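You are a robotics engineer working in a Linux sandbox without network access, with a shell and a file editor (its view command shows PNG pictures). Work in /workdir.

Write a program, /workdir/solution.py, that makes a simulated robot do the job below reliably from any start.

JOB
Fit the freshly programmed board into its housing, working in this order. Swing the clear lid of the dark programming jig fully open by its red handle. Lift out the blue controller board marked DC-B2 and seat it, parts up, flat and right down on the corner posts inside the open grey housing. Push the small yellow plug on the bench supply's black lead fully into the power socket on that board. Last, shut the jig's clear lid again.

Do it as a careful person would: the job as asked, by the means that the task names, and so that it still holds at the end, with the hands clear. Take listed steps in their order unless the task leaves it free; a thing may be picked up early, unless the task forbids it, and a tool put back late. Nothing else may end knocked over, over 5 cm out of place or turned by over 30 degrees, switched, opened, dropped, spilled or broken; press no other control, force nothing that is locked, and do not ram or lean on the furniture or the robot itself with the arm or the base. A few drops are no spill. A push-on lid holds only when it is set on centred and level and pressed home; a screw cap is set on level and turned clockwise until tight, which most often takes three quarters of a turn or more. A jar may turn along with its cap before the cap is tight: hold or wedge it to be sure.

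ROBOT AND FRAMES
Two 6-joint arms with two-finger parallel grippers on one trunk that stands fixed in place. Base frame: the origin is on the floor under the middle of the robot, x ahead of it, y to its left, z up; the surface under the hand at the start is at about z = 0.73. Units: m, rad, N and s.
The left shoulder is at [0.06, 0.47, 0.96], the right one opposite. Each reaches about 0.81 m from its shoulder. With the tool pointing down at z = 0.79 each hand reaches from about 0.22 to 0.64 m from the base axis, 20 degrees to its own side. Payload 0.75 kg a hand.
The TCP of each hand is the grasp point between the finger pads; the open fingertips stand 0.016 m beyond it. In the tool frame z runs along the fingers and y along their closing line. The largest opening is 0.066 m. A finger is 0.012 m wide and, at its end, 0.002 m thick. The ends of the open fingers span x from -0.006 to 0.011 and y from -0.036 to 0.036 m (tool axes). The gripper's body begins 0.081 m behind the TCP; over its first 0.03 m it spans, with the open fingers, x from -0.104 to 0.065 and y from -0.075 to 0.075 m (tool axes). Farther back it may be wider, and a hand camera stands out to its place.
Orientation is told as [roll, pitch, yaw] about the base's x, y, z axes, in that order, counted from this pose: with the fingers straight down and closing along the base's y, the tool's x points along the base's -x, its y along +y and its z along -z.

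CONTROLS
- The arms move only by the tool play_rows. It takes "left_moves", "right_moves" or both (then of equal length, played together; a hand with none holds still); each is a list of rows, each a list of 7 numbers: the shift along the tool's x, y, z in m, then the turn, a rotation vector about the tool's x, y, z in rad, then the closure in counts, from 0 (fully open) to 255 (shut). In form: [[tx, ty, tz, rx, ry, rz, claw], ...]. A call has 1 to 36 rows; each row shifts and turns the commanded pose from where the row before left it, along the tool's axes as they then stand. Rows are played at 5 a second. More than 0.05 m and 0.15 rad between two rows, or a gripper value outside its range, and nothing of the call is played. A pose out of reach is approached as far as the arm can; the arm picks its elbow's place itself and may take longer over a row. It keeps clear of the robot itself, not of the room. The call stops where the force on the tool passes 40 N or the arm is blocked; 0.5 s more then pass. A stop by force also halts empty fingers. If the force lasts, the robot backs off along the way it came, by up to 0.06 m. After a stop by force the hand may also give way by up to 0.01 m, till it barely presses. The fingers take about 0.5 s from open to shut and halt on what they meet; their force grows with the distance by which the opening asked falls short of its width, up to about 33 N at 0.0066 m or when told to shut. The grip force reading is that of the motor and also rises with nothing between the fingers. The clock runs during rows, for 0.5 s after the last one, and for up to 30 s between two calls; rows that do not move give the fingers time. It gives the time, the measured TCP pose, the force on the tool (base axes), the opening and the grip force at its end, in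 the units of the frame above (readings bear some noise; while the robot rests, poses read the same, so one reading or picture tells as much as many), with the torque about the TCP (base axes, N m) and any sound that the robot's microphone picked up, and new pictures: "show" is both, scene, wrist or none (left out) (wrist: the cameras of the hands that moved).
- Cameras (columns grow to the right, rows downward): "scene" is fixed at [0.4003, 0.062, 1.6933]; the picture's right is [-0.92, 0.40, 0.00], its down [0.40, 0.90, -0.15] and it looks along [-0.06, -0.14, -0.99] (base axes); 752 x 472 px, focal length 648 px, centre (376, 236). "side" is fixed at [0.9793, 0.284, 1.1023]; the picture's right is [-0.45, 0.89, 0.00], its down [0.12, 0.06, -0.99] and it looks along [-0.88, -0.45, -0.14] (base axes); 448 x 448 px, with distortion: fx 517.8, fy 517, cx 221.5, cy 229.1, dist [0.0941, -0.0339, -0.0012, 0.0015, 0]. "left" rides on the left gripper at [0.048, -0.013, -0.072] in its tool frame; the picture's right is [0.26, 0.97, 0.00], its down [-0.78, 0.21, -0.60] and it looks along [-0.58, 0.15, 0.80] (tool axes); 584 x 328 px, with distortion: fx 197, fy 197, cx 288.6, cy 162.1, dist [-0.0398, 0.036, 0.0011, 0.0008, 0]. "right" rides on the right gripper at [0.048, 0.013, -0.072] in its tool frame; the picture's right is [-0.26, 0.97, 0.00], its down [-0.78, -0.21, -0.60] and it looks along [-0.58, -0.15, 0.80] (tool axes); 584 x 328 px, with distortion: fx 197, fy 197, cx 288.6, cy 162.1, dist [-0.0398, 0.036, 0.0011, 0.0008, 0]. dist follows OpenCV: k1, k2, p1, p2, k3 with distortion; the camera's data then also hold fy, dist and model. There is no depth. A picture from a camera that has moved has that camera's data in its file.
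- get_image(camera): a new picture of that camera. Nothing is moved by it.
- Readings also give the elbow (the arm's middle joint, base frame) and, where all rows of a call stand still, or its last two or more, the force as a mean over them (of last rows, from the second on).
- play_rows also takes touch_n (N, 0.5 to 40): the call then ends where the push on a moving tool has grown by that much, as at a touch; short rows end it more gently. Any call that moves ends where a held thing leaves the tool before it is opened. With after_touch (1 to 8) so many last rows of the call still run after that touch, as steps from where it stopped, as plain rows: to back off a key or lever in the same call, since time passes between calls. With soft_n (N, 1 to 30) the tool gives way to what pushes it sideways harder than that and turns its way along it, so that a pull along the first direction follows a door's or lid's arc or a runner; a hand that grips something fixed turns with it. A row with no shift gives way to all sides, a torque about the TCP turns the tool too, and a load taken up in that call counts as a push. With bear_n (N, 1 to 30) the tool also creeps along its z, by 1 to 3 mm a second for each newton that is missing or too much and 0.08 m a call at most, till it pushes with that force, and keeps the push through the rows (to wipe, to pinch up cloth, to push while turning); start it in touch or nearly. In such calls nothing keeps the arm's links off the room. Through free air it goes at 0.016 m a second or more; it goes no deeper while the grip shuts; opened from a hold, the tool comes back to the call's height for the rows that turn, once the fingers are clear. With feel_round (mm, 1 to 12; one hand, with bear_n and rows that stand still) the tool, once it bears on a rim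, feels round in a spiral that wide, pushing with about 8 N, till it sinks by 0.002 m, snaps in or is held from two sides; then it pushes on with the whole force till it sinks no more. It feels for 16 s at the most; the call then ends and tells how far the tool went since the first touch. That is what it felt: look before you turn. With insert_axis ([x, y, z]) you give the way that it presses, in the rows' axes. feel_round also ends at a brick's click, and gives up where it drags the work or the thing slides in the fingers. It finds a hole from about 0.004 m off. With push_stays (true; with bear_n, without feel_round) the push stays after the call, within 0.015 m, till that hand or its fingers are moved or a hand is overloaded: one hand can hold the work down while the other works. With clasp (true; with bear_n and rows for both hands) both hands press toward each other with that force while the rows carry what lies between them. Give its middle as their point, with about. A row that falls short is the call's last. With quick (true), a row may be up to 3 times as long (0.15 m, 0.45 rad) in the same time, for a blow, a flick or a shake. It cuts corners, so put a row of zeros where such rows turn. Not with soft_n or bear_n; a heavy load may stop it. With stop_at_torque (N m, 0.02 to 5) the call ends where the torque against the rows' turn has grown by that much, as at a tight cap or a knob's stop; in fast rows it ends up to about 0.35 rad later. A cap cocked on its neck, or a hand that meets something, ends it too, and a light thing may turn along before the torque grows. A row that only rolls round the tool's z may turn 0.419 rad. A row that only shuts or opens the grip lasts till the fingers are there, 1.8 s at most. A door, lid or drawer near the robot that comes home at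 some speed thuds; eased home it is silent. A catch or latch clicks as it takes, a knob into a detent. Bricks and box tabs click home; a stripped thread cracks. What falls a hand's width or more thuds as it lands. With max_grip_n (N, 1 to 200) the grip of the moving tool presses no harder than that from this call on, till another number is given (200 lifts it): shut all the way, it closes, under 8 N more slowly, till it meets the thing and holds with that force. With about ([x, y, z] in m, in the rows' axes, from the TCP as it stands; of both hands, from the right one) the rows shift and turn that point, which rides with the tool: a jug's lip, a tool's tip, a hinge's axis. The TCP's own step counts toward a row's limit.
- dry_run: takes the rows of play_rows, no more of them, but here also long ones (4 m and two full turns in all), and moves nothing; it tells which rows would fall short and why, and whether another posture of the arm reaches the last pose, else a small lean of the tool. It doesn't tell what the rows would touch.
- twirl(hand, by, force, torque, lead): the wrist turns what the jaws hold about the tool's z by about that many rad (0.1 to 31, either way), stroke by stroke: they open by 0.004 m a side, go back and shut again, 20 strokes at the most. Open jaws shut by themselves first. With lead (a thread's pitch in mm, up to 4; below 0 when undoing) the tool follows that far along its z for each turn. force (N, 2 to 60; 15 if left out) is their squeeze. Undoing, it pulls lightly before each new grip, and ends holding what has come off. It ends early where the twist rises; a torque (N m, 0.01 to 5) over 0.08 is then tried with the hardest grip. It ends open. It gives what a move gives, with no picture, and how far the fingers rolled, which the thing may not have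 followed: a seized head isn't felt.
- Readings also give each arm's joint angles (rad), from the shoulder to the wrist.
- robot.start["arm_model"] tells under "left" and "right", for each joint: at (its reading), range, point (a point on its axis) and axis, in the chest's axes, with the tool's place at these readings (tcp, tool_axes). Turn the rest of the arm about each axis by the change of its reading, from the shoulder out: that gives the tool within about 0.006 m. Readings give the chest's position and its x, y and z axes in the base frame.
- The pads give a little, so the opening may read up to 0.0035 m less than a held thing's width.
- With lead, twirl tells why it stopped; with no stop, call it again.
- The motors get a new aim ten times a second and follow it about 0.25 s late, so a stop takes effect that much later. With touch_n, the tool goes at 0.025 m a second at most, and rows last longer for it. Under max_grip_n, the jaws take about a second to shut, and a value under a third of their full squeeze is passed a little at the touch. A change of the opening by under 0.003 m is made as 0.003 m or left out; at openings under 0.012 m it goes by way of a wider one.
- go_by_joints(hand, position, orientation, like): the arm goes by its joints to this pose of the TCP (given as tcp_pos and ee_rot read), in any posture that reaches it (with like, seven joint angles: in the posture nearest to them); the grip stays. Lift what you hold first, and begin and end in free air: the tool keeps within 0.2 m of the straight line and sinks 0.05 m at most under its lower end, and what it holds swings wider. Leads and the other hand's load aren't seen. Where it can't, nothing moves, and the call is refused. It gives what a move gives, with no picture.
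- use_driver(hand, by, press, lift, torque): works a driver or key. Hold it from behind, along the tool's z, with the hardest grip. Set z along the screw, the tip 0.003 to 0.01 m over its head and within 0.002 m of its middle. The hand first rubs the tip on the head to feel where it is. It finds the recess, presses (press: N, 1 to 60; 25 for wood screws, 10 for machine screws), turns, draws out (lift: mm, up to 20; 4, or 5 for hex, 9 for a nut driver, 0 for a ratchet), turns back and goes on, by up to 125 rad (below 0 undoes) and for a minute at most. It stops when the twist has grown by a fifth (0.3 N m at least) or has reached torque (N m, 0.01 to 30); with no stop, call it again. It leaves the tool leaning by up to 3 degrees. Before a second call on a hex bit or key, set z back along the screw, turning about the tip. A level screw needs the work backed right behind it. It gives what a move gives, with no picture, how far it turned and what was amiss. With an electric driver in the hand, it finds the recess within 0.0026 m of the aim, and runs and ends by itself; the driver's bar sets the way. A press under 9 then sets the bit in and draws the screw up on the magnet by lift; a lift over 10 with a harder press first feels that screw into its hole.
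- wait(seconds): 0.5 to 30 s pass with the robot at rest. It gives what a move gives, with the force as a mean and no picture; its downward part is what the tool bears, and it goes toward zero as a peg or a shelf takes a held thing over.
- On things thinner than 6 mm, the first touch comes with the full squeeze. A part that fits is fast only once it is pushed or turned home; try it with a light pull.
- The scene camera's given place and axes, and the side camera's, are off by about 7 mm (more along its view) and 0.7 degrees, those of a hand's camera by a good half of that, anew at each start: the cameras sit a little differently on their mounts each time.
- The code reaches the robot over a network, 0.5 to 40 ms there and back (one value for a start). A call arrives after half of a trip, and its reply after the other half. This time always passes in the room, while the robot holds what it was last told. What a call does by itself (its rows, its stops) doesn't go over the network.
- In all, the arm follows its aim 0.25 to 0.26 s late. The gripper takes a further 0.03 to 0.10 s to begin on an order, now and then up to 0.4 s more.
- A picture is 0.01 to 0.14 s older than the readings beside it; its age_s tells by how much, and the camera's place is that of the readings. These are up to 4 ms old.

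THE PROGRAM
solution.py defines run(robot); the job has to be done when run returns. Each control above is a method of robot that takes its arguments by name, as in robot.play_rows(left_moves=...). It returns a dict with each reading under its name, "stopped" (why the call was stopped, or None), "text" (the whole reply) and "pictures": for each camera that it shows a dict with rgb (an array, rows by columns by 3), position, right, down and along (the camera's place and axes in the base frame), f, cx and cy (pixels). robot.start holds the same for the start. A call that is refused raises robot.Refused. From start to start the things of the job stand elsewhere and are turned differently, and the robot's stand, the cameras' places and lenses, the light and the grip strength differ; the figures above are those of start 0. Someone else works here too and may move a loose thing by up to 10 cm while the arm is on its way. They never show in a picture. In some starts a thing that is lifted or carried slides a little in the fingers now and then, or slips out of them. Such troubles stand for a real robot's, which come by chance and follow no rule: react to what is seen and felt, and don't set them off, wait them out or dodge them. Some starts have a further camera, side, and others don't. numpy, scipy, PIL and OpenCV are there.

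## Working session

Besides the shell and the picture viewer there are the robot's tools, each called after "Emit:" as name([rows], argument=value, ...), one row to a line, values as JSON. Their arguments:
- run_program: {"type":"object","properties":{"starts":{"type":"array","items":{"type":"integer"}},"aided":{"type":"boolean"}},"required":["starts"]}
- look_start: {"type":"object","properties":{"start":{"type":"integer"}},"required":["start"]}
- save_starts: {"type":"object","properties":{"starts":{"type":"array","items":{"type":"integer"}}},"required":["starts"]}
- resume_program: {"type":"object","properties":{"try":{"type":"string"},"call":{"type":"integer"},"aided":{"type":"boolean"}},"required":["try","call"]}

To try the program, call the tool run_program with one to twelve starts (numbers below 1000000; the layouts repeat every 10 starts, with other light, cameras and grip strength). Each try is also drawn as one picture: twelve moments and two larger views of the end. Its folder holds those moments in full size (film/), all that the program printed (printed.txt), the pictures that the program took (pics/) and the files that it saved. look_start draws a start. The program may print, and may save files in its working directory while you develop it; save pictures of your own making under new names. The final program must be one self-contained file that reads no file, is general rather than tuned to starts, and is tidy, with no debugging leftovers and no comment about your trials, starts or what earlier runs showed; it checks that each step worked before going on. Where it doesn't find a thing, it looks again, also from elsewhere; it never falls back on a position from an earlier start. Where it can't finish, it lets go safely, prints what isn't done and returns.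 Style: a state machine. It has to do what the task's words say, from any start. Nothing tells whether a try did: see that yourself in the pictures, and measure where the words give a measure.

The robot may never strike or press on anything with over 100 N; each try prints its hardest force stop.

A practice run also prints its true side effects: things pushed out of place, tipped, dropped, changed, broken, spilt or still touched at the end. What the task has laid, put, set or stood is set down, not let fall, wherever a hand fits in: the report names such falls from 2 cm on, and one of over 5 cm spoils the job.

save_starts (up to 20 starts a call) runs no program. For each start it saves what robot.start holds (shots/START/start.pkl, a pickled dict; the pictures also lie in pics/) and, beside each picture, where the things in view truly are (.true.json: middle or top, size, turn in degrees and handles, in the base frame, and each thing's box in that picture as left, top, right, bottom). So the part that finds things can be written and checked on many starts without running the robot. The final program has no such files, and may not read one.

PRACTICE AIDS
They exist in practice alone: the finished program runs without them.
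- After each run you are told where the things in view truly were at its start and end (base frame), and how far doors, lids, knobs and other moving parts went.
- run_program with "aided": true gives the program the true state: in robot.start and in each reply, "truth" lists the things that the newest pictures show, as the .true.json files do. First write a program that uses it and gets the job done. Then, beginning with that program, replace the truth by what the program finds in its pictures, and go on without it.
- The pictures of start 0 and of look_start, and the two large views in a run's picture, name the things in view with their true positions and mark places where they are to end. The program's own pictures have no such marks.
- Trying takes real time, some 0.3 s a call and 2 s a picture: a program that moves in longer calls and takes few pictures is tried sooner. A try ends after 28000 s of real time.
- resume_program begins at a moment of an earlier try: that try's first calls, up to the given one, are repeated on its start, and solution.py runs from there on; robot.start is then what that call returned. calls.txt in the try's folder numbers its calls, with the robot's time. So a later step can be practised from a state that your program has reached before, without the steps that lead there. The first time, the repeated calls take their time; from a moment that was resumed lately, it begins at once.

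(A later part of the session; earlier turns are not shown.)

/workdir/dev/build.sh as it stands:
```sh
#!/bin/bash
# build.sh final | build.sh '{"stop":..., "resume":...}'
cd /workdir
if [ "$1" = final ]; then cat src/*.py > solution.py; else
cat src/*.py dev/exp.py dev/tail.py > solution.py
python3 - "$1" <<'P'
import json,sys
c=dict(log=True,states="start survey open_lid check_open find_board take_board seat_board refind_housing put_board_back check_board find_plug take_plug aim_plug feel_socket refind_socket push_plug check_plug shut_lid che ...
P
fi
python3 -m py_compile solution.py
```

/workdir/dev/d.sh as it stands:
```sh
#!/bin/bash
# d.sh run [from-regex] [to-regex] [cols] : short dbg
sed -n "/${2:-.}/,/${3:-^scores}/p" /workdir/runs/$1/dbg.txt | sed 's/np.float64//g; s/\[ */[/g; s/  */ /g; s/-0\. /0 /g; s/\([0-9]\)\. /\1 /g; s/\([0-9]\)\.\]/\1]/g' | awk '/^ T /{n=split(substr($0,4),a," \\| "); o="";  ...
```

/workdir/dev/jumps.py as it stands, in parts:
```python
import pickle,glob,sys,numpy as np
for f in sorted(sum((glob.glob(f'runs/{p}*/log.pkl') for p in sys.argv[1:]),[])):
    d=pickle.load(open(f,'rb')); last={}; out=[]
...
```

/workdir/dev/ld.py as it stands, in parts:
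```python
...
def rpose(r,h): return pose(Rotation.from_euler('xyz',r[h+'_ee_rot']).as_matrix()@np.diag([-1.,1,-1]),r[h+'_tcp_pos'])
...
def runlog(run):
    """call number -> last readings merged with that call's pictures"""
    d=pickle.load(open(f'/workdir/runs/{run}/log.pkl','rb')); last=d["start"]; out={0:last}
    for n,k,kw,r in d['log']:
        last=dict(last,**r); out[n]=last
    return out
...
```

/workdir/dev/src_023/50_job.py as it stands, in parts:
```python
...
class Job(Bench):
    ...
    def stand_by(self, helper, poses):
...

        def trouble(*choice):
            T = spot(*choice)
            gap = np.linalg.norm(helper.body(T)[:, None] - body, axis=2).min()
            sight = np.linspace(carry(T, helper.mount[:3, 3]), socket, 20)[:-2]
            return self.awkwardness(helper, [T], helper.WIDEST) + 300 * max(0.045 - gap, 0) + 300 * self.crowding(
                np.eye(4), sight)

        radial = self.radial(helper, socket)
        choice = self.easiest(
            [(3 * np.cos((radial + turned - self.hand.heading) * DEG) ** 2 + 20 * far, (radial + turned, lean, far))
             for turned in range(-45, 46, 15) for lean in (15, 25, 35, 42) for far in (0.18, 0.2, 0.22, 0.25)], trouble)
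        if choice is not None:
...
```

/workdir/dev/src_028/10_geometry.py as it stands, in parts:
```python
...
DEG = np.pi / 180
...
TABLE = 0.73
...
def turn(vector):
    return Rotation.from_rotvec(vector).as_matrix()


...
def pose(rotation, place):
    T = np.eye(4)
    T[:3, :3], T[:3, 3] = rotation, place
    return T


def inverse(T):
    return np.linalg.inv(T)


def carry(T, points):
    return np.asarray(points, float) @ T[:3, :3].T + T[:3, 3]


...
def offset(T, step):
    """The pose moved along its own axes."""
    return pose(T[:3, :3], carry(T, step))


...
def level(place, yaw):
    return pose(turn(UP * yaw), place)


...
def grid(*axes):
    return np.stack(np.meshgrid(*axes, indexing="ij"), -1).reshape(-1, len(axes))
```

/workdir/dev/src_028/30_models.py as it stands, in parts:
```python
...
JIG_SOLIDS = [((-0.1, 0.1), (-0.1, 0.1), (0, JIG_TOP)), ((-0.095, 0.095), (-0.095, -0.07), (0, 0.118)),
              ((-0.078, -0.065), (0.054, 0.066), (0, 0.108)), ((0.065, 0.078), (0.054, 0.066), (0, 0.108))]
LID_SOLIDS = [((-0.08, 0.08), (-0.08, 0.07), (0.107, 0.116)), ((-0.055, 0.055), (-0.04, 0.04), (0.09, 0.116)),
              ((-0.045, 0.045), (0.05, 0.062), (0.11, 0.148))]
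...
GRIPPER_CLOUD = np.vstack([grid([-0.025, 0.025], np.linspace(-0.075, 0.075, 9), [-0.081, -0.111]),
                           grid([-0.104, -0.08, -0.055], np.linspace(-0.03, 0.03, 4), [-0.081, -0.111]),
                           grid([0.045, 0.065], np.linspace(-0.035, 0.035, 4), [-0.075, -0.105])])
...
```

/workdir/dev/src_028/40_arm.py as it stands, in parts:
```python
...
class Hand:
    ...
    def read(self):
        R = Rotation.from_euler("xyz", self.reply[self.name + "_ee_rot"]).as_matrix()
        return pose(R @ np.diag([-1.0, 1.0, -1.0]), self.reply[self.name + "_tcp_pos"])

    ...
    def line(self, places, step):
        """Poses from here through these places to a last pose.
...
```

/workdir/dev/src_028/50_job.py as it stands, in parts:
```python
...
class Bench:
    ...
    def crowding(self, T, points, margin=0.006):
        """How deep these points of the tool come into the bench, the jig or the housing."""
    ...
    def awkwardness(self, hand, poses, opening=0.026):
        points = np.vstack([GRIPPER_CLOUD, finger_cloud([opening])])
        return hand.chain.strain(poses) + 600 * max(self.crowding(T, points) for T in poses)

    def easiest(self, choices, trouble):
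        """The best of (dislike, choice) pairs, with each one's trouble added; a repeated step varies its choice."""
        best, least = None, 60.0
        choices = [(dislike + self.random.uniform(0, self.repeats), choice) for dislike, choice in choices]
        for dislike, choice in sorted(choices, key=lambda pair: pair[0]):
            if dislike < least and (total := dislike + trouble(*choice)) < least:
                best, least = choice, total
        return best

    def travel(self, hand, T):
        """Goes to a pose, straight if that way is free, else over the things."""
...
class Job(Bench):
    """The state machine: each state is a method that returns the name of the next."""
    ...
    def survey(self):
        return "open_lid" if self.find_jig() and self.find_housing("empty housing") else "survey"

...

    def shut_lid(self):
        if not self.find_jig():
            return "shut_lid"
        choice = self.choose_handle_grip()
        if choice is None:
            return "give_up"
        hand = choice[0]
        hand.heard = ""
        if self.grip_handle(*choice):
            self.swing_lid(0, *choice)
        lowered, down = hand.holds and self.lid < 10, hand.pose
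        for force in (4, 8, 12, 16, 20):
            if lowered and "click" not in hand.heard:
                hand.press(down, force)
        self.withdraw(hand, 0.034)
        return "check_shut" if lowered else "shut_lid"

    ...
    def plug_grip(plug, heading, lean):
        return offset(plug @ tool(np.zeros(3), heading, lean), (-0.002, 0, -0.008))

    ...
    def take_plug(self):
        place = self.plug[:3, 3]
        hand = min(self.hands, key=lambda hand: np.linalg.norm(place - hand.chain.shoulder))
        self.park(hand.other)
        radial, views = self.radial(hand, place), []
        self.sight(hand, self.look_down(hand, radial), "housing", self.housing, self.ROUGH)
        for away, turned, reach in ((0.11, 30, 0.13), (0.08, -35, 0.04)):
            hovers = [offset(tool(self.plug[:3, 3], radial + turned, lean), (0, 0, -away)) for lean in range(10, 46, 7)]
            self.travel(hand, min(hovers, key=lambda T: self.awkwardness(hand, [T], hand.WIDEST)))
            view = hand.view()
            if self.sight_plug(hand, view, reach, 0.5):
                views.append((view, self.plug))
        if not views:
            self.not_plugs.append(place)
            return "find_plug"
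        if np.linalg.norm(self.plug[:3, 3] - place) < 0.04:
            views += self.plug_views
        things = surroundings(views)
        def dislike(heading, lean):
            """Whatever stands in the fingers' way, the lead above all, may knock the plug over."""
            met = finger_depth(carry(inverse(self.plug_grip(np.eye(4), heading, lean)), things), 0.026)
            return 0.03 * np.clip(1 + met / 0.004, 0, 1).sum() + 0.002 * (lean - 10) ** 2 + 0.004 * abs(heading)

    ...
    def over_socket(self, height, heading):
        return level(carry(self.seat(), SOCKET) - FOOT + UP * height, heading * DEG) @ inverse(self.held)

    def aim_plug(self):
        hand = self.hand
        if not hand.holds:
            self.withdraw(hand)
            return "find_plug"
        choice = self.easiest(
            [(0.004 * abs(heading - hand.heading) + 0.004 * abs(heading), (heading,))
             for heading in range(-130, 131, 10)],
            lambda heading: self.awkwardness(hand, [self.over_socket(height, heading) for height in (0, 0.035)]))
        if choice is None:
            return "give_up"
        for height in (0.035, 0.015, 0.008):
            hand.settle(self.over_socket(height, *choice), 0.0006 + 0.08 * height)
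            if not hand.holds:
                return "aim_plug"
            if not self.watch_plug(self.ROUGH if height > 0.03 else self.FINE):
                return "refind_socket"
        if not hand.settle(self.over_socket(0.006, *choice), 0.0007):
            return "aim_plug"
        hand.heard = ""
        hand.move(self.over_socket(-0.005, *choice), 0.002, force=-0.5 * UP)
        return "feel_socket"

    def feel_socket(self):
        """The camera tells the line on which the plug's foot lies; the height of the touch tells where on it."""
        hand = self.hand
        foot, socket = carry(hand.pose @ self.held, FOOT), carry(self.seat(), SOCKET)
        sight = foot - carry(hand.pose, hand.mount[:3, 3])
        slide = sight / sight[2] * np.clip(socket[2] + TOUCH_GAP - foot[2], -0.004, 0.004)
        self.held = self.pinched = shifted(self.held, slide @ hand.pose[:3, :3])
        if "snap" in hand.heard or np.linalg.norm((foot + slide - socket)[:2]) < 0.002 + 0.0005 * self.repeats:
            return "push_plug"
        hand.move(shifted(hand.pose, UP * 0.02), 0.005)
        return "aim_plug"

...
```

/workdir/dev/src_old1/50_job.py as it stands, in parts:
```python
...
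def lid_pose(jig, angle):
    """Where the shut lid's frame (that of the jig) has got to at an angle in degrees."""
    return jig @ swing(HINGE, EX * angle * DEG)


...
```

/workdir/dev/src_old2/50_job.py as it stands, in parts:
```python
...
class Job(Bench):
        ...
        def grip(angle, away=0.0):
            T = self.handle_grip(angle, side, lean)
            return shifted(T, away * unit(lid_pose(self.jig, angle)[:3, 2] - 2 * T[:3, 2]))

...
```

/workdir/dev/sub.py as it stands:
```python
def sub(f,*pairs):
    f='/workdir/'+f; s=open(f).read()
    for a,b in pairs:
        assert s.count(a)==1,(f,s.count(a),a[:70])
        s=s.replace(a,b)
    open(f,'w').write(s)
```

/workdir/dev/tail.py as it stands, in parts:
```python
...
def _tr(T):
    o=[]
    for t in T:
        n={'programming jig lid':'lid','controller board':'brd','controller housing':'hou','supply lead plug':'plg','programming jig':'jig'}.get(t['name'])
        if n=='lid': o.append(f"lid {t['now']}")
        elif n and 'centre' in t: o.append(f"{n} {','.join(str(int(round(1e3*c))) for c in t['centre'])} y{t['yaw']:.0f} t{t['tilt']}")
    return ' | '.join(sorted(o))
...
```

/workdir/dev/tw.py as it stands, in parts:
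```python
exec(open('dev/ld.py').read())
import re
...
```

View /workdir/start0/pics/000_scene.png

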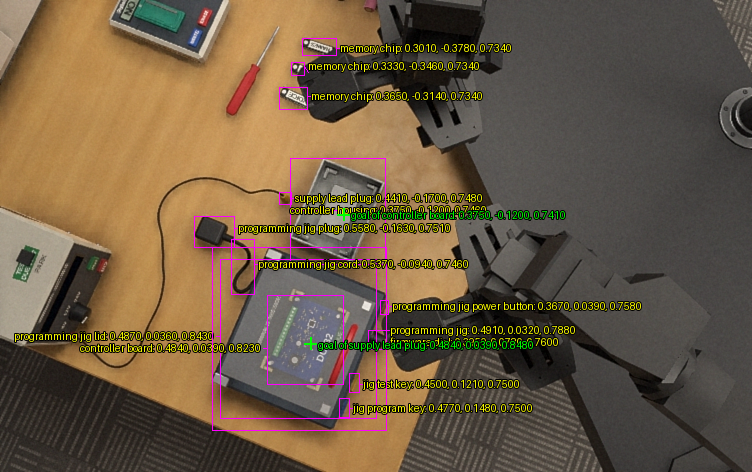

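```bash
cd /workdir; dev/d.sh 028_start77 "== take_plug" "== check_plug" 150; dev/d.sh 028_start0 "== aim_plug" "== check_plug" 150
```

```text
== take_plug 93 lid 95
94 r at [370.2 -110.9 832.2] miss [4 -0.1 2 ] 0.7 w65.9 
 T | brd 409,-82,747 y-135 t0 | hou 410,-84,746 y-135 t0 | jig 527,68,788 y-135 t0 | lid 95.0 | plg 548,-312,748 y-66 t0
 agree r [407.3 -69.4 730 ] y45.8 t0.0 twist [-0.3 2.8 -2.6] shift [3.7 1.6 -2.5]
96 r at [507.7 -360.8 842.6] miss [0.9 -2.7 1.7] 0.6 w65.9 
98 r at [510.9 -309.8 825.9] miss [-1.7 -1.6 -1.8] 0.6 w65.9 
 choice [(6.89949015221886), 12] 0.00 0.0s
100 r grip (0.026,) w25.5 0.1
101 r at [536.4 -300.1 829.5] miss [1.4 0.9 3.1] 0.5 w25.5 
103 r at [546 -307.5 802.7] miss [-0.1 0 0.6] 0.2 w25.5 
105 r at [550.3 -305.2 780.5] miss [0.1 -0.3 0.3] 0.3 w25.5 
107 r at [554.4 -303.1 759.1] miss [0.3 -0.8 0.2] 0.1 w25.5 
108 r grip (0,) w12.2 32.9
109 r at [553.9 -304.1 814.1] miss [1 0.5 0.1] 0.2 w12.2 
== aim_plug 109 lid 95
 choice [-10] 0.00 0.0s
110 r at [432.9 -82.6 817.4] miss [-2.7 1.1 -2.2] 0.8 w12.2 
111 r at [430.9 -81.6 816.1] miss [-0.7 0.1 -0.9] 0.3 w12.2 
 T | plg 427,-94,807 y-82 t1
 agree r [409.9 -67.8 743 ] y45.8 t0.0 twist [0.8 3.3 -1.5] shift [3.7 1.6 -1.6]
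 plugerr [1.2 -1.9 -2.1] foot [-26.3 -20.9 33.3] tilt 2/1 held [0 -0.5 0 ]
113 r at [435.7 -48.3 795.2] miss [-1.5 0.8 0 ] 0.4 w12.2 
 T | plg 432,-60,789 y-83 t1
 agree r [409.9 -67.8 743 ] y45.8 t0.0 twist [0.6 2.5 -1.4] shift [1.7 2.8 0.1]
 plugerr [-0.6 -1.9 -0.8] foot [0.2 0.5 16.7] tilt 1/1 held [-0.2 -0.4 0 ]
115 r at [434.5 -46.9 787.1] miss [-0.1 -0.7 1.1] 0.5 w12.2 
116 r at [434.5 -48 788.2] miss [-0.1 0.4 0 ] 0.5 w12.2 
 T | plg 432,-61,780 y-83 t1
 agree r [409.9 -67.8 743 ] y45.8 t0.0 twist [0.3 2.4 -1.3] shift [1.7 3.1 -0.2]
 plugerr [0 -1.7 -0.8] foot [-0.6 -0.7 7.8] tilt 1/1 held [-0.2 -0.7 0 ]
118 r at [434 -47.7 787.9] miss [0.4 0.3 -1.8] 0.3 w12.2 
119 r at [434.1 -47.2 785.9] miss [0.3 -0.2 0.2] 0.1 w12.2 
120 r at [435.4 -46 779.9] miss [-1 -1.4 -4.8] 0.5 F[0 0 -0.5] read [-1.2 -2.6 9.8] w12.2 s0.535
== feel_socket 120 lid 95
121 r at [435.2 -46.3 796.5] miss [0.2 0.3 3.4] 0.2 w12.2 
== aim_plug 121 lid 95
 choice [40] 0.02 0.0s
122 r at [435 -51.3 805.7] miss [-0.6 5.8 8 ] 1.9 w12.2 
123 r at [433.4 -46.7 810.8] miss [1 1.2 2.9] 0.5 w12.2 
 T | brd 411,-80,747 y-134 t0 | hou 410,-81,746 y-134 t0 | jig 540,68,790 y-129 t1 | lid 65.6 | plg 432,-62,803 y-33 t2
 agree r [409.9 -67.8 743 ] y45.8 t0.0 twist [0.3 3.3 -1.9] shift [1.6 1.9 -0.5]
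 plugerr [0 -0.3 0.4] foot [-3 -0.6 31.9] tilt 2/2 held [0.2 -0.1 0.1]
125 r at [435.8 -41 803.8] miss [-1.7 -4.5 -10.1] 1.2 w12.2 
126 r at [434.5 -41.7 802.1] miss [-0.4 -3.8 -8.4] 1.5 w12.2 
127 r at [431.9 -40.3 799.4] miss [2.2 -5.2 -5.7] 1.6 w12.2 
128 r at [431.6 -40.2 798.7] miss [2.5 -5.3 -5 ] 2.0 w12.2 
 T | jig 540,68,791 y-129 t1 | lid 57.9 | plg 431,-55,791 y-30 t1
 agree r [409.9 -67.8 743 ] y45.8 t0.0 twist [0.2 3.5 -2.3] shift [2.7 1.5 -0.6]
 plugerr [0.6 -0.4 0.3] foot [2.7 4.7 19.8] tilt 1/1 held [0.1 0.1 0 ]
130 r at [432.7 -42.9 789.3] miss [1.6 -2.6 -2.6] 1.1 w12.2 
131 r at [436 -50 780.3] miss [-1.7 4.5 6.4] 1.1 w12.2 
132 r at [434.1 -46.7 784.1] miss [0.2 1.2 2.6] 0.4 w12.2 
133 r at [433.3 -46.7 785.3] miss [1 1.2 1.4] 0.6 w12.2 
 T | jig 542,67,788 y-128 t0 | lid 56.8 | plg 432,-61,778 y-32 t0
 agree r [409.9 -67.8 743 ] y45.8 t0.0 twist [0 4.2 -2.5] shift [3.7 1.7 -1.4]
 plugerr [1.2 -0.9 -0.6] foot [-1.1 -1.1 5.9] tilt 1/0 held [0.3 -0.2 0.1]
135 r at [435.4 -45.8 785.4] miss [-1.5 0.3 -0.7] 0.2 w12.2 
136 r at [433.7 -46.3 780.9] miss [0.2 0.8 3.8] 0.4 w12.2 
137 r at [434.3 -45.7 785.4] miss [-0.4 0.2 -0.7] 0.2 w12.2 
138 r at [433.3 -46.2 781.7] miss [0.6 0.7 3 ] 0.5 w12.2 
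139 r at [434.2 -44.6 779.2] miss [-0.3 -0.9 -5.5] 0.3 F[0 0 -0.5] read [-4.7 -2.6 10 ] w12.2 s0.509
== feel_socket 139 lid 95
== push_plug 139 lid 95
 ! 140 play_rows None [('heard', 'snap')]
140 r at [434.1 -44.9 777.9] miss [0.1 0.3 0.3] 0.2 F[0.3 0.3 -4 ] read [-2.1 -3.4 12 ] w12.2 s0.509
143 r grip (0.026,) w26.3 0.0
144 r at [426.8 -51.4 852.4] miss [-1.5 -1.7 -4.8] 0.7 w26.3 
== check_plug 144 lid 95
== aim_plug 107 lid 94
 choice [70] 0.00 0.0s
108 r at [405.4 -108.7 815.4] miss [-1.7 0.9 -0.4] 0.5 w12.2 
 T | brd 375,-119,747 y-135 t0 | hou 375,-120,746 y-135 t0 | jig 491,34,788 y-136 t0 | lid 95.0 | plg 398,-104,805 y-114 t2
 agree r [379.8 -129.9 743 ] y44.3 t0.0 twist [0.1 0.5 -1.8] shift [6.1 -13.5 -1 ]
 plugerr [1.6 -0.2 -3.8] foot [-2.9 -4.1 29.6] tilt 4/2 held [0.1 -0.1 0.1]
110 r at [403.7 -109.2 794.7] miss [-0.2 1 0.4] 0.3 w12.2 
 T | plg 396,-101,789 y-113 t3
 agree r [379.8 -129.9 743 ] y44.3 t0.0 twist [0.2 0.7 -1.6] shift [5.6 -12.7 -1 ]
 plugerr [2.5 -1.2 -2.8] foot [0.2 0 14.7] tilt 0/3 held [0.7 -0.4 0.1]
112 r at [402 -107.8 788.6] miss [0.9 -0.8 -0.6] 0.3 w12.2 
113 r at [403.2 -108.6 788.7] miss [-0.3 0 -0.7] 0.2 w12.2 
 T | plg 396,-101,783 y-113 t4
 agree r [379.8 -129.9 743 ] y44.3 t0.0 twist [0.3 0.9 -1.7] shift [5.9 -12.9 -1.5]
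 plugerr [1.7 -1.1 -3.6] foot [0.5 0.3 8 ] tilt 3/4 held [0.1 0 0 ]
115 r at [404.6 -107.1 786.1] miss [-1 -0.8 0 ] 0.3 w12.2 
116 r at [403.7 -108.2 786.7] miss [-0.1 0.3 -0.6] 0.2 w12.2 
117 r at [403.4 -108.2 777.4] miss [0.2 0.3 -2.3] 0.3 F[0 0 -0.5] read [-2.9 -3.8 8.3] w12.2 s0.486
== feel_socket 117 lid 94
118 r at [402.6 -108.6 795 ] miss [0.8 0.4 2.4] 0.5 w12.2 
== aim_plug 118 lid 94
 choice [70] 0.00 0.0s
119 r at [405 -106.7 811.5] miss [-0.3 0.4 -0.3] 0.4 w12.2 
 T | plg 398,-99,807 y-114 t1
 agree r [379.8 -129.9 743 ] y44.3 t0.0 twist [0.7 0.3 -1.8] shift [5.9 -13.9 -0.9]
 plugerr [-1.6 -0.7 0.4] foot [-0.6 -1.4 35.8] tilt 1/1 held [-0.2 -0.3 0 ]
121 r at [404.9 -105.8 791.3] miss [-0.4 -0.2 -0.1] 0.2 w12.2 
 T | plg 398,-98,786 y-113 t2
 agree r [379.8 -129.9 743 ] y44.3 t0.0 twist [0.6 0.5 -1.6] shift [5.9 -13.5 -0.9]
 plugerr [-0.4 -0.6 0.7] foot [0.8 -0.3 15.2] tilt 1/2 held [0 -0.6 0 ]
123 r at [403.8 -105.3 784.9] miss [0.3 -0.8 -0.7] 0.3 w12.2 
 T | plg 397,-97,780 y-113 t1
 agree r [379.8 -129.9 743 ] y44.3 t0.0 twist [0.9 0.8 -1.9] shift [6.1 -13.6 -1 ]
 plugerr [-1.4 -0.5 0.1] foot [0.4 1.6 8.6] tilt 2/1 held [-0.3 -0.2 0 ]
125 r at [404.9 -105.7 782.3] miss [-0.4 -0.2 -0.2] 0.2 w12.2 
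126 r at [405.8 -104.1 777.2] miss [-1.3 -1.8 -6.1] 0.7 F[0 0 -0.5] read [2.8 2.2 12.4] w12.2 s0.493
== feel_socket 126 lid 94
127 r at [405.2 -104.7 794.6] miss [0.6 0.6 2.6] 0.3 w12.2 
== aim_plug 127 lid 94
 choice [-20] 0.00 0.0s
128 r at [406.1 -112.8 810.1] miss [1.2 0.4 0.9] 0.1 w12.2 
 T | brd 376,-117,747 y-135 t0 | hou 375,-119,746 y-135 t0 | jig 492,22,788 y-130 t0 | plg 397,-99,806 y157 t3
 agree r [379.8 -129.9 743 ] y44.3 t0.0 twist [-0.5 -1.8 -2 ] shift [3 -15.4 0.8]
 plugerr [-2.1 -1.7 1.3] foot [-4.7 0.2 35.7] tilt 3/3 held [0 -0.2 0 ]
130 r at [407.7 -112.1 790.8] miss [-0.3 0 0.2] 0.1 w12.2 
 T | plg 401,-96,785 y158 t2
 agree r [379.8 -129.9 743 ] y44.3 t0.0 twist [-0.2 -1.6 -2.2] shift [3.2 -15.6 1.1]
 plugerr [-1.2 -1.9 1.7] foot [0.3 -0.5 15.2] tilt 0/2 held [0.1 -0.3 0 ]
132 r at [408 -112.3 784.8] miss [-0.7 0.2 -0.9] 0.4 w12.2 
 T | plg 401,-96,778 y158 t2
 agree r [379.8 -129.9 743 ] y44.3 t0.0 twist [-0.3 -1.7 -2.1] shift [3.3 -15.3 1.3]
 plugerr [-1 -1.4 2.6] foot [1 -0.6 9.1] tilt 1/2 held [0.2 -0.2 0 ]
134 r at [406.6 -112.1 781.9] miss [0.6 -0.1 0 ] 0.3 w12.2 
135 r at [408.5 -110.7 779.1] miss [-1.3 -1.5 -8.2] 0.5 F[0 0 -0.5] read [-3.5 -3.7 14.1] w12.2 s0.507
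== feel_socket 135 lid 94
== push_plug 135 lid 94
136 r at [408.7 -110.4 779 ] miss [-0.2 -0.3 -0.9] 0.2 F[0.3 0.3 -4 ] read [3.6 4.7 14.3] w12.2 s0.507
137 r at [408.6 -110.5 779 ] miss [-0.1 -0.2 -0.9] 0.1 F[0.3 0.3 -6 ] read [-5.2 -5.9 15.5] w12.2 s0.507
 ! 138 play_rows None [('heard', 'snap')]
138 r at [408.5 -110.6 778.1] miss [0 -0.1 0 ] 0.2 F[0.4 0.3 -8 ] read [-6.2 -6.4 18 ] w12.2 s0.507
141 r grip (0.026,) w26.2 0.1
142 r at [404.8 -111.9 846.4] miss [-0.6 2.2 2.9] 0.2 w26.2 
== check_plug 142 lid 94
```

View /workdir/runs/028_start77/film.png

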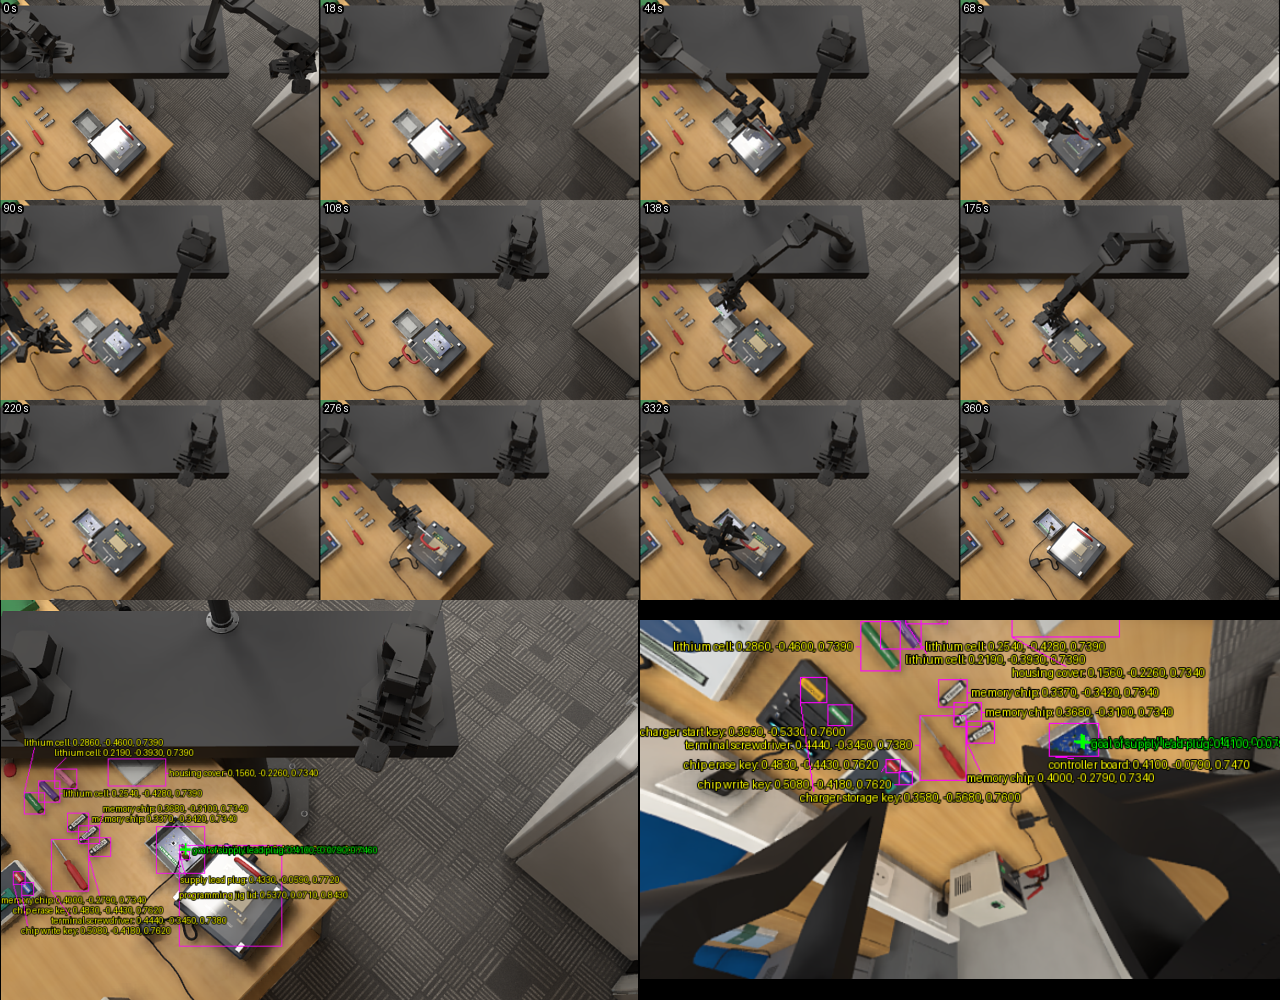

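```bash
cd /workdir; sed -n 318,382p src/50_job.py; cat > dev/clear.py <<'E'
import sys
exec(open('dev/ld.py').read())
CL=np.vstack([grid([-0.025,0,0.025],np.linspace(-0.075,0.075,16),[-0.081,-0.096,-0.111]),
 grid(np.linspace(-0.104,-0.03,8),np.linspace(-0.03,0.03,7),[-0.081,-0.096,-0.111,-0.13]),
 grid([0.045,0.065],np.linspace(-0.035,0.035,8),[-0.075,-0.09,-0.105]),
 grid([-0.03,0.03],[-0.03,0,0.03],np.linspace(-0.12,-0.22,6))])
def dist(frame,boxes,P):
    L=carry(inverse(frame),P)[:,None]; lo,hi=np.moveaxis(np.array(boxes),2,0)
    d=np.maximum(lo-L,L-hi); return (np.linalg.norm(np.maximum(d,0),axis=2)+np.minimum(d.max(2),0)).min()
for f in sorted(sum((glob.glob(f'runs/{p}*/log.pkl') for p in sys.argv[1:]),[])):
    d=pickle.load(open(f,'rb')); seq=[l for l in open(f.replace('log.pkl','dbg.txt')) if l.startswith('SEQ')][0].split()[1:]
    seq=[(int(s.split('@')[1]),s.split('@')[0]) for s in seq]
    last=d['start']; jig=None; lid=0; out={}
    for n,k,kw,r in [(0,0,{},d['start'])]+d['log']:
        st=[s for m,s in seq if m<n]; st=st[-1] if st else ''
        if k=='play_rows' and jig is not None:
            for h in('left','right'):
                if h+'_moves' in kw:
                    Ds=[pose(turn(x[3:6]),x[:3]) for x in kw[h+'_moves']]; T=rpose(r,h); P=[T]
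                    if not r.get('stopped'):
                        for D in Ds[:1:-1]: T=T@inverse(D); P.append(T)
                    a=min(dist(lid_pose(jig,lid),LID_SOLIDS,carry(T,CL)) for T in P) if st not in('open_lid','shut_lid') else 1
                    b=min(dist(jig,JIG_SOLIDS,carry(T,CL)) for T in P)
                    for nm,v in(('lid',a),('jig',b)):
                        if v<0.02 and v<out.get((st,h[0],nm),(1,))[0]: out[(st,h[0],nm)]=(v,n)
        for t in r.get('truth') or []:
            if t['name']=='programming jig' and 'centre' in t:
                y=(t['yaw']+180)*DEG; jig=level([*t['centre'][:2],TABLE],y)@level([0,0.008,0],0)
            if t['name']=='programming jig lid': lid=t['now']
    print(f.split('/')[1],'; '.join(f'{k[0]} {k[1]} {k[2]} {v[0]*1e3:.0f}@{v[1]}' for k,v in out.items()))
E
python3 dev/clear.py 025 028
```

```text
    def find_board(self):
        """Looks for a board that is not where it was expected."""
        if not self.find_jig():
            return "find_board"
        for view in self.overviews():
            for height in (0.002, RIM, NEST - 0.008):
                guess = level([*self.housing[:2, 3], TABLE + height], yaw_of(self.housing))
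                seen = find(view, self.shapes["board"], guess, 0.3, np.arange(0, 360, 10),
                            [0.02, 0.02, 0.02, 0.2, 0.2, 0.2], 0.6)
                if seen is not None:
                    self.board = seen
                    self.find_housing("housing")
                    return "take_board"
        return "give_up"

    def take_board(self):
        def trouble(hand, heading, lean, turned):
            ends = [self.socket_grip(T, heading, lean) for T in (self.board, self.seat(turned))]
            return self.awkwardness(hand, ends + [shifted(ends[1], UP * 0.11)])

        if self.plugged is not None:
            self.travel(self.hand, offset(self.board @ self.plugged, (0, 0, -0.09)))
            return self.grip_board(self.hand, self.plugged)
        choice = self.easiest(
            [(0.04 * abs(lean - 27) + 0.5 * (heading != -90) + 0.5 * turned, (hand, heading, lean, turned))
             for hand in self.hands for heading in (-90, 0, 90, 180) for lean in range(3, 46, 6) for turned in (0, 1)],
            trouble)
        if choice is None:
            return "give_up"
        hand, heading, lean, turned = choice
        self.housing = self.seat(turned) @ level(-UP * SEAT, 0)
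        self.park(hand.other)
        self.travel(hand, shifted(offset(self.socket_grip(self.board, heading, lean / 2), (0.03, 0, 0)), UP * 0.08))
        if np.linalg.norm(self.board[:3, 3] - carry(self.jig, UP * NEST)) < 0.02:
            if (jig := self.sight(hand, hand.view(), "loaded jig", self.jig, self.ROUGH)) is not None:
                self.jig, self.board = jig, shifted(jig, UP * NEST)
        return self.grip_board(hand, self.socket_grip(np.eye(4), heading, lean))

    def grip_board(self, hand, grip):
        """Closes in on a grip, which is given in the board's frame, and lifts the board."""
        spread = [0.02, 0.02, 0.02, 0.15, 0.15, 0.1]
        for height in (0.035, 0.014, 0.0, 0.0):
            name = "seated board" if self.in_housing(self.board) else "board"
            seen = find(hand.view(), self.shapes[name], self.board, 0.015 + height, (-10, 0, 10), spread, 0.5)
            if seen is None:
                self.withdraw(hand)
                return "find_board"
            self.board, spread = seen, self.FINE
            hand.grip(0.025)
            hand.settle(shifted(self.board @ grip, UP * height), 0.0012 + 0.06 * height)
        self.hand, self.taken, self.held = hand, hand.pose, inverse(hand.pose) @ self.board
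        hand.grip(0)
        if hand.holds:
            hand.move(shifted(hand.pose, UP * 0.03), 0.006)
        return "seat_board"

    def in_housing(self, board):
        return (abs(carry(inverse(self.seat()), board[:3, 3])) < 0.018).all()

    def watch_board(self, view):
        """Sees how the board sits in the fingers now, and marks what it hides."""
        expected = self.hand.pose @ self.held
        shape = self.shapes["seated board" if self.in_housing(expected) else "board"]
        for spread, reaches in (([0.001] * 3 + [0.03] * 3, (6, 4, 3, 2)),
                                ([0.005] * 3 + [0.2] * 3, (30, 20, 14, 10, 6, 4, 3, 2))):
025_start53 seat_board l jig 6@82; aim_plug r lid 6@126; aim_plug r jig 16@131; feel_socket r lid 15@123; push_plug r lid 12@138; push_plug r jig 15@134; check_plug r lid 5@139
025_start54 seat_board l jig 11@72; aim_plug r lid 1@117; feel_socket r lid 3@121; push_plug r lid 4@130
025_start59 take_board l lid 12@57
025_start61 take_board l lid 18@57; seat_board l lid 10@63; seat_board l jig 18@79; aim_plug r lid 14@116; push_plug r lid 15@126
025_start65 seat_board l jig 8@91; take_plug r jig 13@104; aim_plug r lid -1@116
025_start66 seat_board l jig 5@87; take_board r jig 19@106; seat_board r jig 19@127; aim_plug r lid -4@153; push_plug r lid 1@172
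028_start0 seat_board l jig 1@80; take_plug r lid 20@98; take_plug r jig 18@105; aim_plug r jig 14@135; feel_socket r jig 18@127; aim_plug r lid -4@128; push_plug r lid 3@142; push_plug r jig 13@139; check_plug r lid -2@143
028_start33 seat_board l jig 6@91; aim_plug r lid -3@120; aim_plug r jig 19@130; push_plug r lid 2@138; push_plug r jig 17@135; check_plug r lid -3@140
028_start4 seat_board l jig 6@84; aim_plug r lid 7@116; push_plug r lid 10@121; check_plug r lid 10@123
028_start72 take_board l lid 19@56; seat_board l jig 1@109; aim_plug r lid -4@155; feel_socket r lid -4@161; push_plug r lid 8@179
028_start77 seat_board l jig 1@86; aim_plug r lid 2@122; feel_socket r lid 7@121; push_plug r lid 7@144
028_start78 seat_board l jig 12@83
```

```bash
cd /workdir; cat > dev/moves.py <<'E'
import pickle,glob,sys,numpy as np
# small moves of jig / housing / lid by state
for f in sorted(sum((glob.glob(f'runs/{p}*/log.pkl') for p in sys.argv[1:]),[])):
    d=pickle.load(open(f,'rb')); seq=[l for l in open(f.replace('log.pkl','dbg.txt')) if l.startswith('SEQ')][0].split()[1:]
    seq=[(int(s.split('@')[1]),s.split('@')[0]) for s in seq]; last={}; out=[]
    for n,k,kw,r in [(0,0,0,d['start'])]+d['log']:
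        st=[s for m,s in seq if m<n]; st=st[-1] if st else ''
        for t in r.get('truth') or []:
            nm={'programming jig':'jig','controller housing':'hou','programming jig lid':'lid'}.get(t['name'])
            if nm=='lid':
                if nm in last and abs(t['now']-last[nm][0])>1 and not st.endswith(('_lid','_open','_shut')): out.append(f"{st}@{last[nm][1]}-{n} lid {t['now']}")
                last[nm]=(t['now'],n)
            elif nm and 'centre' in t:
                c=np.array(t['centre'])
                if nm in last and np.linalg.norm(c-last[nm][0])>.0025: out.append(f"{st}@{last[nm][1]}-{n} {nm} {np.linalg.norm(c-last[nm][0])*1e3:.0f}")
                last[nm]=(c,n)
    print(f.split('/')[1],'; '.join(out))
E
python3 dev/moves.py 025 028
```

```text
025_start53 aim_plug@130-131 hou 4
025_start54 open_lid@8-9 jig 6
025_start59 
025_start61 
025_start65 
025_start66 
028_start0 aim_plug@127-128 jig 12; aim_plug@134-135 hou 3
028_start33 aim_plug@129-130 hou 4
028_start4 
028_start72 aim_plug@133-134 lid 51.8; aim_plug@135-136 lid 47.4; aim_plug@142-143 lid 43.0; aim_plug@146-147 lid 39.7
028_start77 aim_plug@119-120 hou 3; aim_plug@121-122 lid 65.6; aim_plug@121-122 jig 13; aim_plug@124-125 lid 62.2; aim_plug@125-126 lid 60.3; aim_plug@126-127 lid 58.6; aim_plug@130-131 jig 3
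028_start78 
```

```bash
cd /workdir; cat > /tmp/e.py <<'E'
exec(open('dev/sub.py').read())
sub('src/50_job.py',
('''    def easiest(self, choices, trouble):''','''    def closeness(self, poses):
        """Grows as the gripper's body passes near to the jig or its open lid."""
        return 100 * max(self.crowding(T, GRIPPER_CLOUD, 0.03) for T in poses)

    def easiest(self, choices, trouble):'''),
('''            self.travel(hand, min(hovers, key=lambda T: self.awkwardness(hand, [T], hand.WIDEST)))
''','''            self.travel(hand, min(hovers, key=lambda T: self.awkwardness(hand, [T], hand.WIDEST) + self.closeness([T])))
'''),
('''        choice = self.easiest(
            [(dislike(radial + turned, lean), (radial + turned, lean))
             for turned in range(-120, 121, 10) for lean in (5, 12, 18, 24, 30, 36)],
            lambda heading, lean: self.awkwardness(
                hand, [offset(self.plug_grip(self.plug, heading, lean), (0, 0, -away)) for away in (0, 0.06)]))
        if choice is None:
            return "give_up"
        hand.grip(0.026)
''','''        def trouble(*choice):
            poses = [offset(self.plug_grip(self.plug, *choice), (0, 0, -away)) for away in (0, 0.075)]
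            return self.awkwardness(hand, poses) + self.closeness(poses)

        choice = self.easiest([(dislike(radial + turned, lean), (radial + turned, lean))
                               for turned in range(-120, 121, 10) for lean in (5, 12, 18, 24, 30, 36)], trouble)
        if choice is None:
            return "give_up"
        hand.grip(0.026)
        self.travel(hand, offset(self.plug_grip(self.plug, *choice), (0, 0, -0.075)))
'''),
('''    def aim_plug(self):
        hand = self.hand
''','''    def aim_plug(self):
        def trouble(heading):
            ends = [self.over_socket(height, heading) for height in (0.035, 0)]
            return self.awkwardness(hand, ends) + self.closeness(ends) + 2 * self.closeness(hand.line(ends[:1], 0.02))

        hand = self.hand
'''),
('''        choice = self.easiest(
            [(0.004 * abs(heading - hand.heading) + 0.004 * abs(heading), (heading,))
             for heading in range(-130, 131, 10)],
            lambda heading: self.awkwardness(hand, [self.over_socket(height, heading) for height in (0, 0.035)]))
''','''        choice = self.easiest([(0.006 * abs(heading - hand.heading) + 0.004 * abs(heading), (heading,))
                               for heading in range(-130, 131, 10)], trouble)
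'''),
('''< 0.002 + 0.0005 * self.repeats''','''< 0.003 + 0.0005 * self.repeats'''))
E
python3 /tmp/e.py; cat dev/exp.py; cat > dev/off.py <<'E'
# offline: load a Job from a state pickle
exec(open('/workdir/dev/ld.py').read())
import __main__
class Fake:
    class Refused(Exception): pass
def load(path):
    old,state,n=pickle.load(open(path,'rb')); R=Fake(); run=path.split('/')[-2]; log=runlog(run)
    R.start=dict(old['start']); job=Job(R)
    for h,d in zip(job.hands,old['hands']): h.__dict__.update(d)
    job.__dict__.update({k:(job.hands[v[1]] if isinstance(v,tuple) and v[:1]==('hand',) else v) for k,v in old['job'].items()})
    return job,log,n
E
cat > /tmp/t.py <<'E'
exec(open('dev/off.py').read())
for run in sorted(glob.glob('runs/02[58]_*')):
    f=sorted(glob.glob(run+'/st_*_aim_plug.pkl'),key=lambda s:int(s.split('st_')[-1].split('_')[0]))[0]
    job,log,n=load(f); hand=job.hand; job.repeats=0
    def parts(heading):
        ends=[job.over_socket(h,heading) for h in (0.035,0)]
        return job.awkwardness(hand,ends),job.closeness(ends),job.closeness(hand.line(ends[:1],0.02))
    R=[(0.006*abs(h-hand.heading)+0.004*abs(h)+(p:=parts(h))[0]+p[1]+2*p[2],h,p) for h in range(-130,131,10)]
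    print(run[5:],f'from {hand.heading:.0f} lean {np.arccos(-hand.pose[2,2])/DEG:.0f} at',(hand.place*1e3).round(),*[f'| {h}: {t:.1f} '+'/'.join(f'{x:.1f}' for x in p) for t,h,p in sorted(R)[:3]])
E
python3 /tmp/t.py
```

```text
_wp = Job.watch_plug
def _wp2(s, *a):
    r = _wp(s, *a); T = _S['truth']
    try:
        b = T['controller board']; B = level(np.array(b['centre']) - UP * .004, (b['yaw'] + 180) * DEG); P = inverse(s.seat()) @ s.hand.pose @ s.held
        e = P[:3, :3].T @ (carry(P, [0, 0, -.003]) - carry(inverse(B), T['supply lead plug']['centre']))
        dbg('   plugerr', e * 1e3, 'foot', (carry(P, FOOT) - SOCKET) * 1e3, f"tilt {tilt_of(P)/DEG:.0f}/{T['supply lead plug']['tilt']} held", (inverse(s.pinched) @ s.held)[:3, 3] * 1e3)
    except Exception as ex: dbg('   plugerr', ex)
    return r
Job.watch_plug = _wp2
_sh = Job.sits_home
def _sh2(offs):
    o = np.mean(offs, 0); dbg('   sits', o.mean(0) * 1e3, f'zmax {o[:,2].max()*1e3:.1f} xymax {abs(o[:,:2]).max()*1e3:.1f}', len(offs)); return _sh(offs)
Job.sits_home = staticmethod(_sh2)

def _exp_lid(s):
    s.park(*s.hands); return "shut_lid"
Job.exp = _exp_lid
_co = Job.check_open
def _co2(s):
    r = _co(s)
    return "shut_lid" if r == "take_board" and json.load(open('/workdir/dev/cfg.json')).get('lidonly') else r
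Job.check_open = _co2


_gh = Job.grip_handle
def _gh2(s, *a):
    if json.load(open('/workdir/dev/cfg.json')).get('holdonly'): raise KeyboardInterrupt
    return _gh(s, *a)
Job.grip_handle = _gh2
025_start53 from 20 lean 5 at [ 443. -264.  812.] | -30: 3.5 0.0/1.0/1.0 | -20: 4.4 0.0/1.3/1.3 | -80: 4.5 0.0/1.3/1.1
025_start54 from 6 lean 12 at [ 433. -290.  816.] | -30: 0.8 0.0/0.2/0.1 | -40: 0.8 0.0/0.0/0.2 | -50: 2.5 0.0/0.7/0.6
025_start59 from -45 lean 36 at [ 409. -234.  815.] | -20: 0.2 0.0/0.0/0.0 | -30: 0.2 0.0/0.0/0.0 | -10: 0.3 0.0/0.0/0.0
025_start61 from 87 lean 24 at [ 435. -181.  812.] | 70: 0.4 0.0/0.0/0.0 | 80: 0.6 0.0/0.3/0.0 | 60: 1.4 0.0/0.1/0.5
025_start65 from 57 lean 36 at [ 622. -184.  811.] | 80: 2.5 0.0/0.0/1.0 | 90: 3.0 0.0/0.0/1.2 | 70: 3.2 1.2/0.0/0.8
025_start66 from 15 lean 12 at [ 546. -238.  811.] | -30: 1.4 0.0/0.1/0.4 | -40: 2.8 0.0/0.0/1.1 | -20: 3.5 0.0/1.1/1.1
028_start0 from 118 lean 5 at [ 444. -176.  814.] | 70: 3.7 0.0/1.5/0.8 | 60: 4.0 0.0/1.3/1.1 | 80: 4.8 0.0/1.5/1.4
028_start33 from 38 lean 5 at [ 445. -274.  811.] | -30: 3.4 0.0/1.0/0.9 | -20: 3.8 0.0/1.2/1.0 | -40: 5.5 0.0/1.5/1.7
028_start4 from -23 lean 12 at [ 430. -288.  813.] | -30: 1.4 0.0/0.5/0.4 | -40: 1.6 0.0/0.3/0.5 | -50: 4.5 0.0/1.3/1.5
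028_start72 from 53 lean 12 at [ 539. -165.  811.] | -30: 3.1 0.0/0.3/1.1 | -40: 4.3 0.0/0.6/1.5 | -20: 5.4 0.0/1.3/1.8
028_start77 from 7 lean 12 at [ 554. -304.  814.] | -30: 2.4 0.0/0.2/0.9 | -40: 3.5 0.0/0.3/1.4 | -20: 3.8 0.0/1.2/1.2
028_start78 from -38 lean 12 at [ 414. -258.  813.] | -30: 1.2 0.0/0.4/0.3 | -40: 1.7 0.0/0.4/0.6 | -50: 4.3 0.0/1.4/1.3
```

```bash
cd /workdir; python3 - <<'E'
exec(open('dev/sub.py').read())
sub('src/50_job.py',('0.002 * (lean - 10) ** 2','0.002 * (lean - 14) ** 2'),('for lean in (5, 12, 18, 24, 30, 36)]','for lean in range(6, 37, 6)]'))
E
dev/build.sh; grep -l "left the tool" runs/*/dbg.txt; for f in $(grep -l "left the tool" runs/*/dbg.txt); do echo "# $f"; grep -B3 -A4 "left the tool" $f | sed 's/  */ /g' | cut -c1-170; done; dev/d.sh 023_start53 "== take_plug" "^END" 120 | grep -n "plg\|==" | tail -32
```

```text
runs/019_start0/dbg.txt
runs/020_start4/dbg.txt
runs/021_start33/dbg.txt
runs/028_start72/dbg.txt
# runs/019_start0/dbg.txt
 T brd 484,41,824 y-136 t0 | hou 375,-120,746 y-135 t0 | jig 491,34,788 y-136 t0 | lid 94.3 | plg 441,-170,748 y-67 t0
64 l grip (0.025,) w25.2 0.0
65 l grip (0,) w12.9 32.8
 ! 66 play_rows stopped in row 9 (left hand): the held thing left the tool; the commanded pose is now the measured one []
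66 l at [511.9 57.7 864.5] miss [ 1.6 -0.4 4. ] 0.2 w0.0
== seat_board 66 lid 94
68 l grip (0.026,) w26.0 0.0
69 l at [492.6 76.4 943.2] miss [ -2.1 2.2 -14.1] 1.7 w26.0
# runs/020_start4/dbg.txt
== seat_board 73 lid 95
 T brd 485,41,850 y-137 t1 | hou 375,-120,746 y-135 t0 | jig 493,33,788 y-137 t0 | lid 95.0 | plg 433,-291,748 y-3 t0
75 l at [500.9 65. 866.5] miss [-0.2 0.2 -1. ] 0.1 w13.0
 ! 76 play_rows stopped in row 9 (left hand): the held thing left the tool; the commanded pose is now the measured one []
76 l at [400.4 -41.1 864.7] miss [-33.1 -31.3 -0.2] 1.1 w0.0
== seat_board 76 lid 95
78 l grip (0.026,) w25.9 0.2
79 l at [380.5 -23.6 932.1] miss [-1.3 2.3 -3.1] 0.7 w25.9
# runs/021_start33/dbg.txt
== seat_board 60 lid 95
 T brd 449,5,851 y-136 t0 | hou 339,-156,746 y-135 t0 | jig 456,-3,788 y-135 t0 | lid 94.6 | plg 440,-271,748 y-122 t0
62 l at [463. 24.1 864.9] miss [-0.3 0.3 -1.4] 0.1 w12.9
 ! 63 play_rows stopped in row 10 (left hand): the held thing left the tool; the commanded pose is now the measured one []
63 l at [355.4 -81.1 863.8] miss [-53.5 -53.1 -0.4] 1.7 w0.0
== seat_board 63 lid 95
65 l grip (0.026,) w26.0 0.1
66 l at [334.7 -62.7 931.9] miss [ 0.3 2.2 -4. ] 0.8 w26.0
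# runs/028_start72/dbg.txt
58 l grip (0.025,) w25.8 0.0
59 l at [532.5 102.6 839.8] miss [-0.1 -0.8 -0. ] 0.1 w25.8 
60 l grip (0,) w12.9 32.6
 ! 61 play_rows stopped in row 9 (left hand): the held thing left the tool; the commanded pose is now the measured one []
61 l at [531.6 102.3 869.1] miss [0.9 0.5 1.1] 0.5 w0.0 
== seat_board 61 lid 95
63 l grip (0.026,) w25.8 0.1
64 l at [511.4 119.2 937.3] miss [ 0. 0.8 -5.7] 1.3 w25.8 
1:== take_plug 92 lid 95
3: T | brd 341,-155,747 y-136 t0 | hou 339,-155,746 y-136 t0 | jig 456,-3,788 y-135 t0 | lid 95.0 | plg 440,-271,748 y-122
15:== aim_plug 108 lid 95
20: T | plg 358,-135,808 y-149 t3
26: T | plg 362,-134,786 y-149 t6
31: T | plg 363,-135,779 y-149 t1
36: T | plg 362,-136,777 y-150 t4
42:== push_plug 124 lid 95
51:== aim_plug 133 lid 95
56: T | plg 360,-134,811 y-163 t1
62: T | plg 361,-133,788 y-163 t5
67: T | plg 362,-132,779 y-163 t3
72: T | plg 362,-134,779 y-163 t2
79:== push_plug 150 lid 95
90:== aim_plug 161 lid 95
95: T | plg 362,-132,812 y-175 t1
97: T | plg 362,-131,812 y-175 t1
101: T | plg 363,-132,789 y-175 t2
106: T | plg 362,-132,783 y-175 t2
110: T | plg 363,-133,780 y-175 t3
115:== push_plug 177 lid 95
128:== aim_plug 190 lid 95
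132:== give_up 192 lid 95
140:== finish 201 lid 95
143: T | plg 430,-298,737 y163 t90
```

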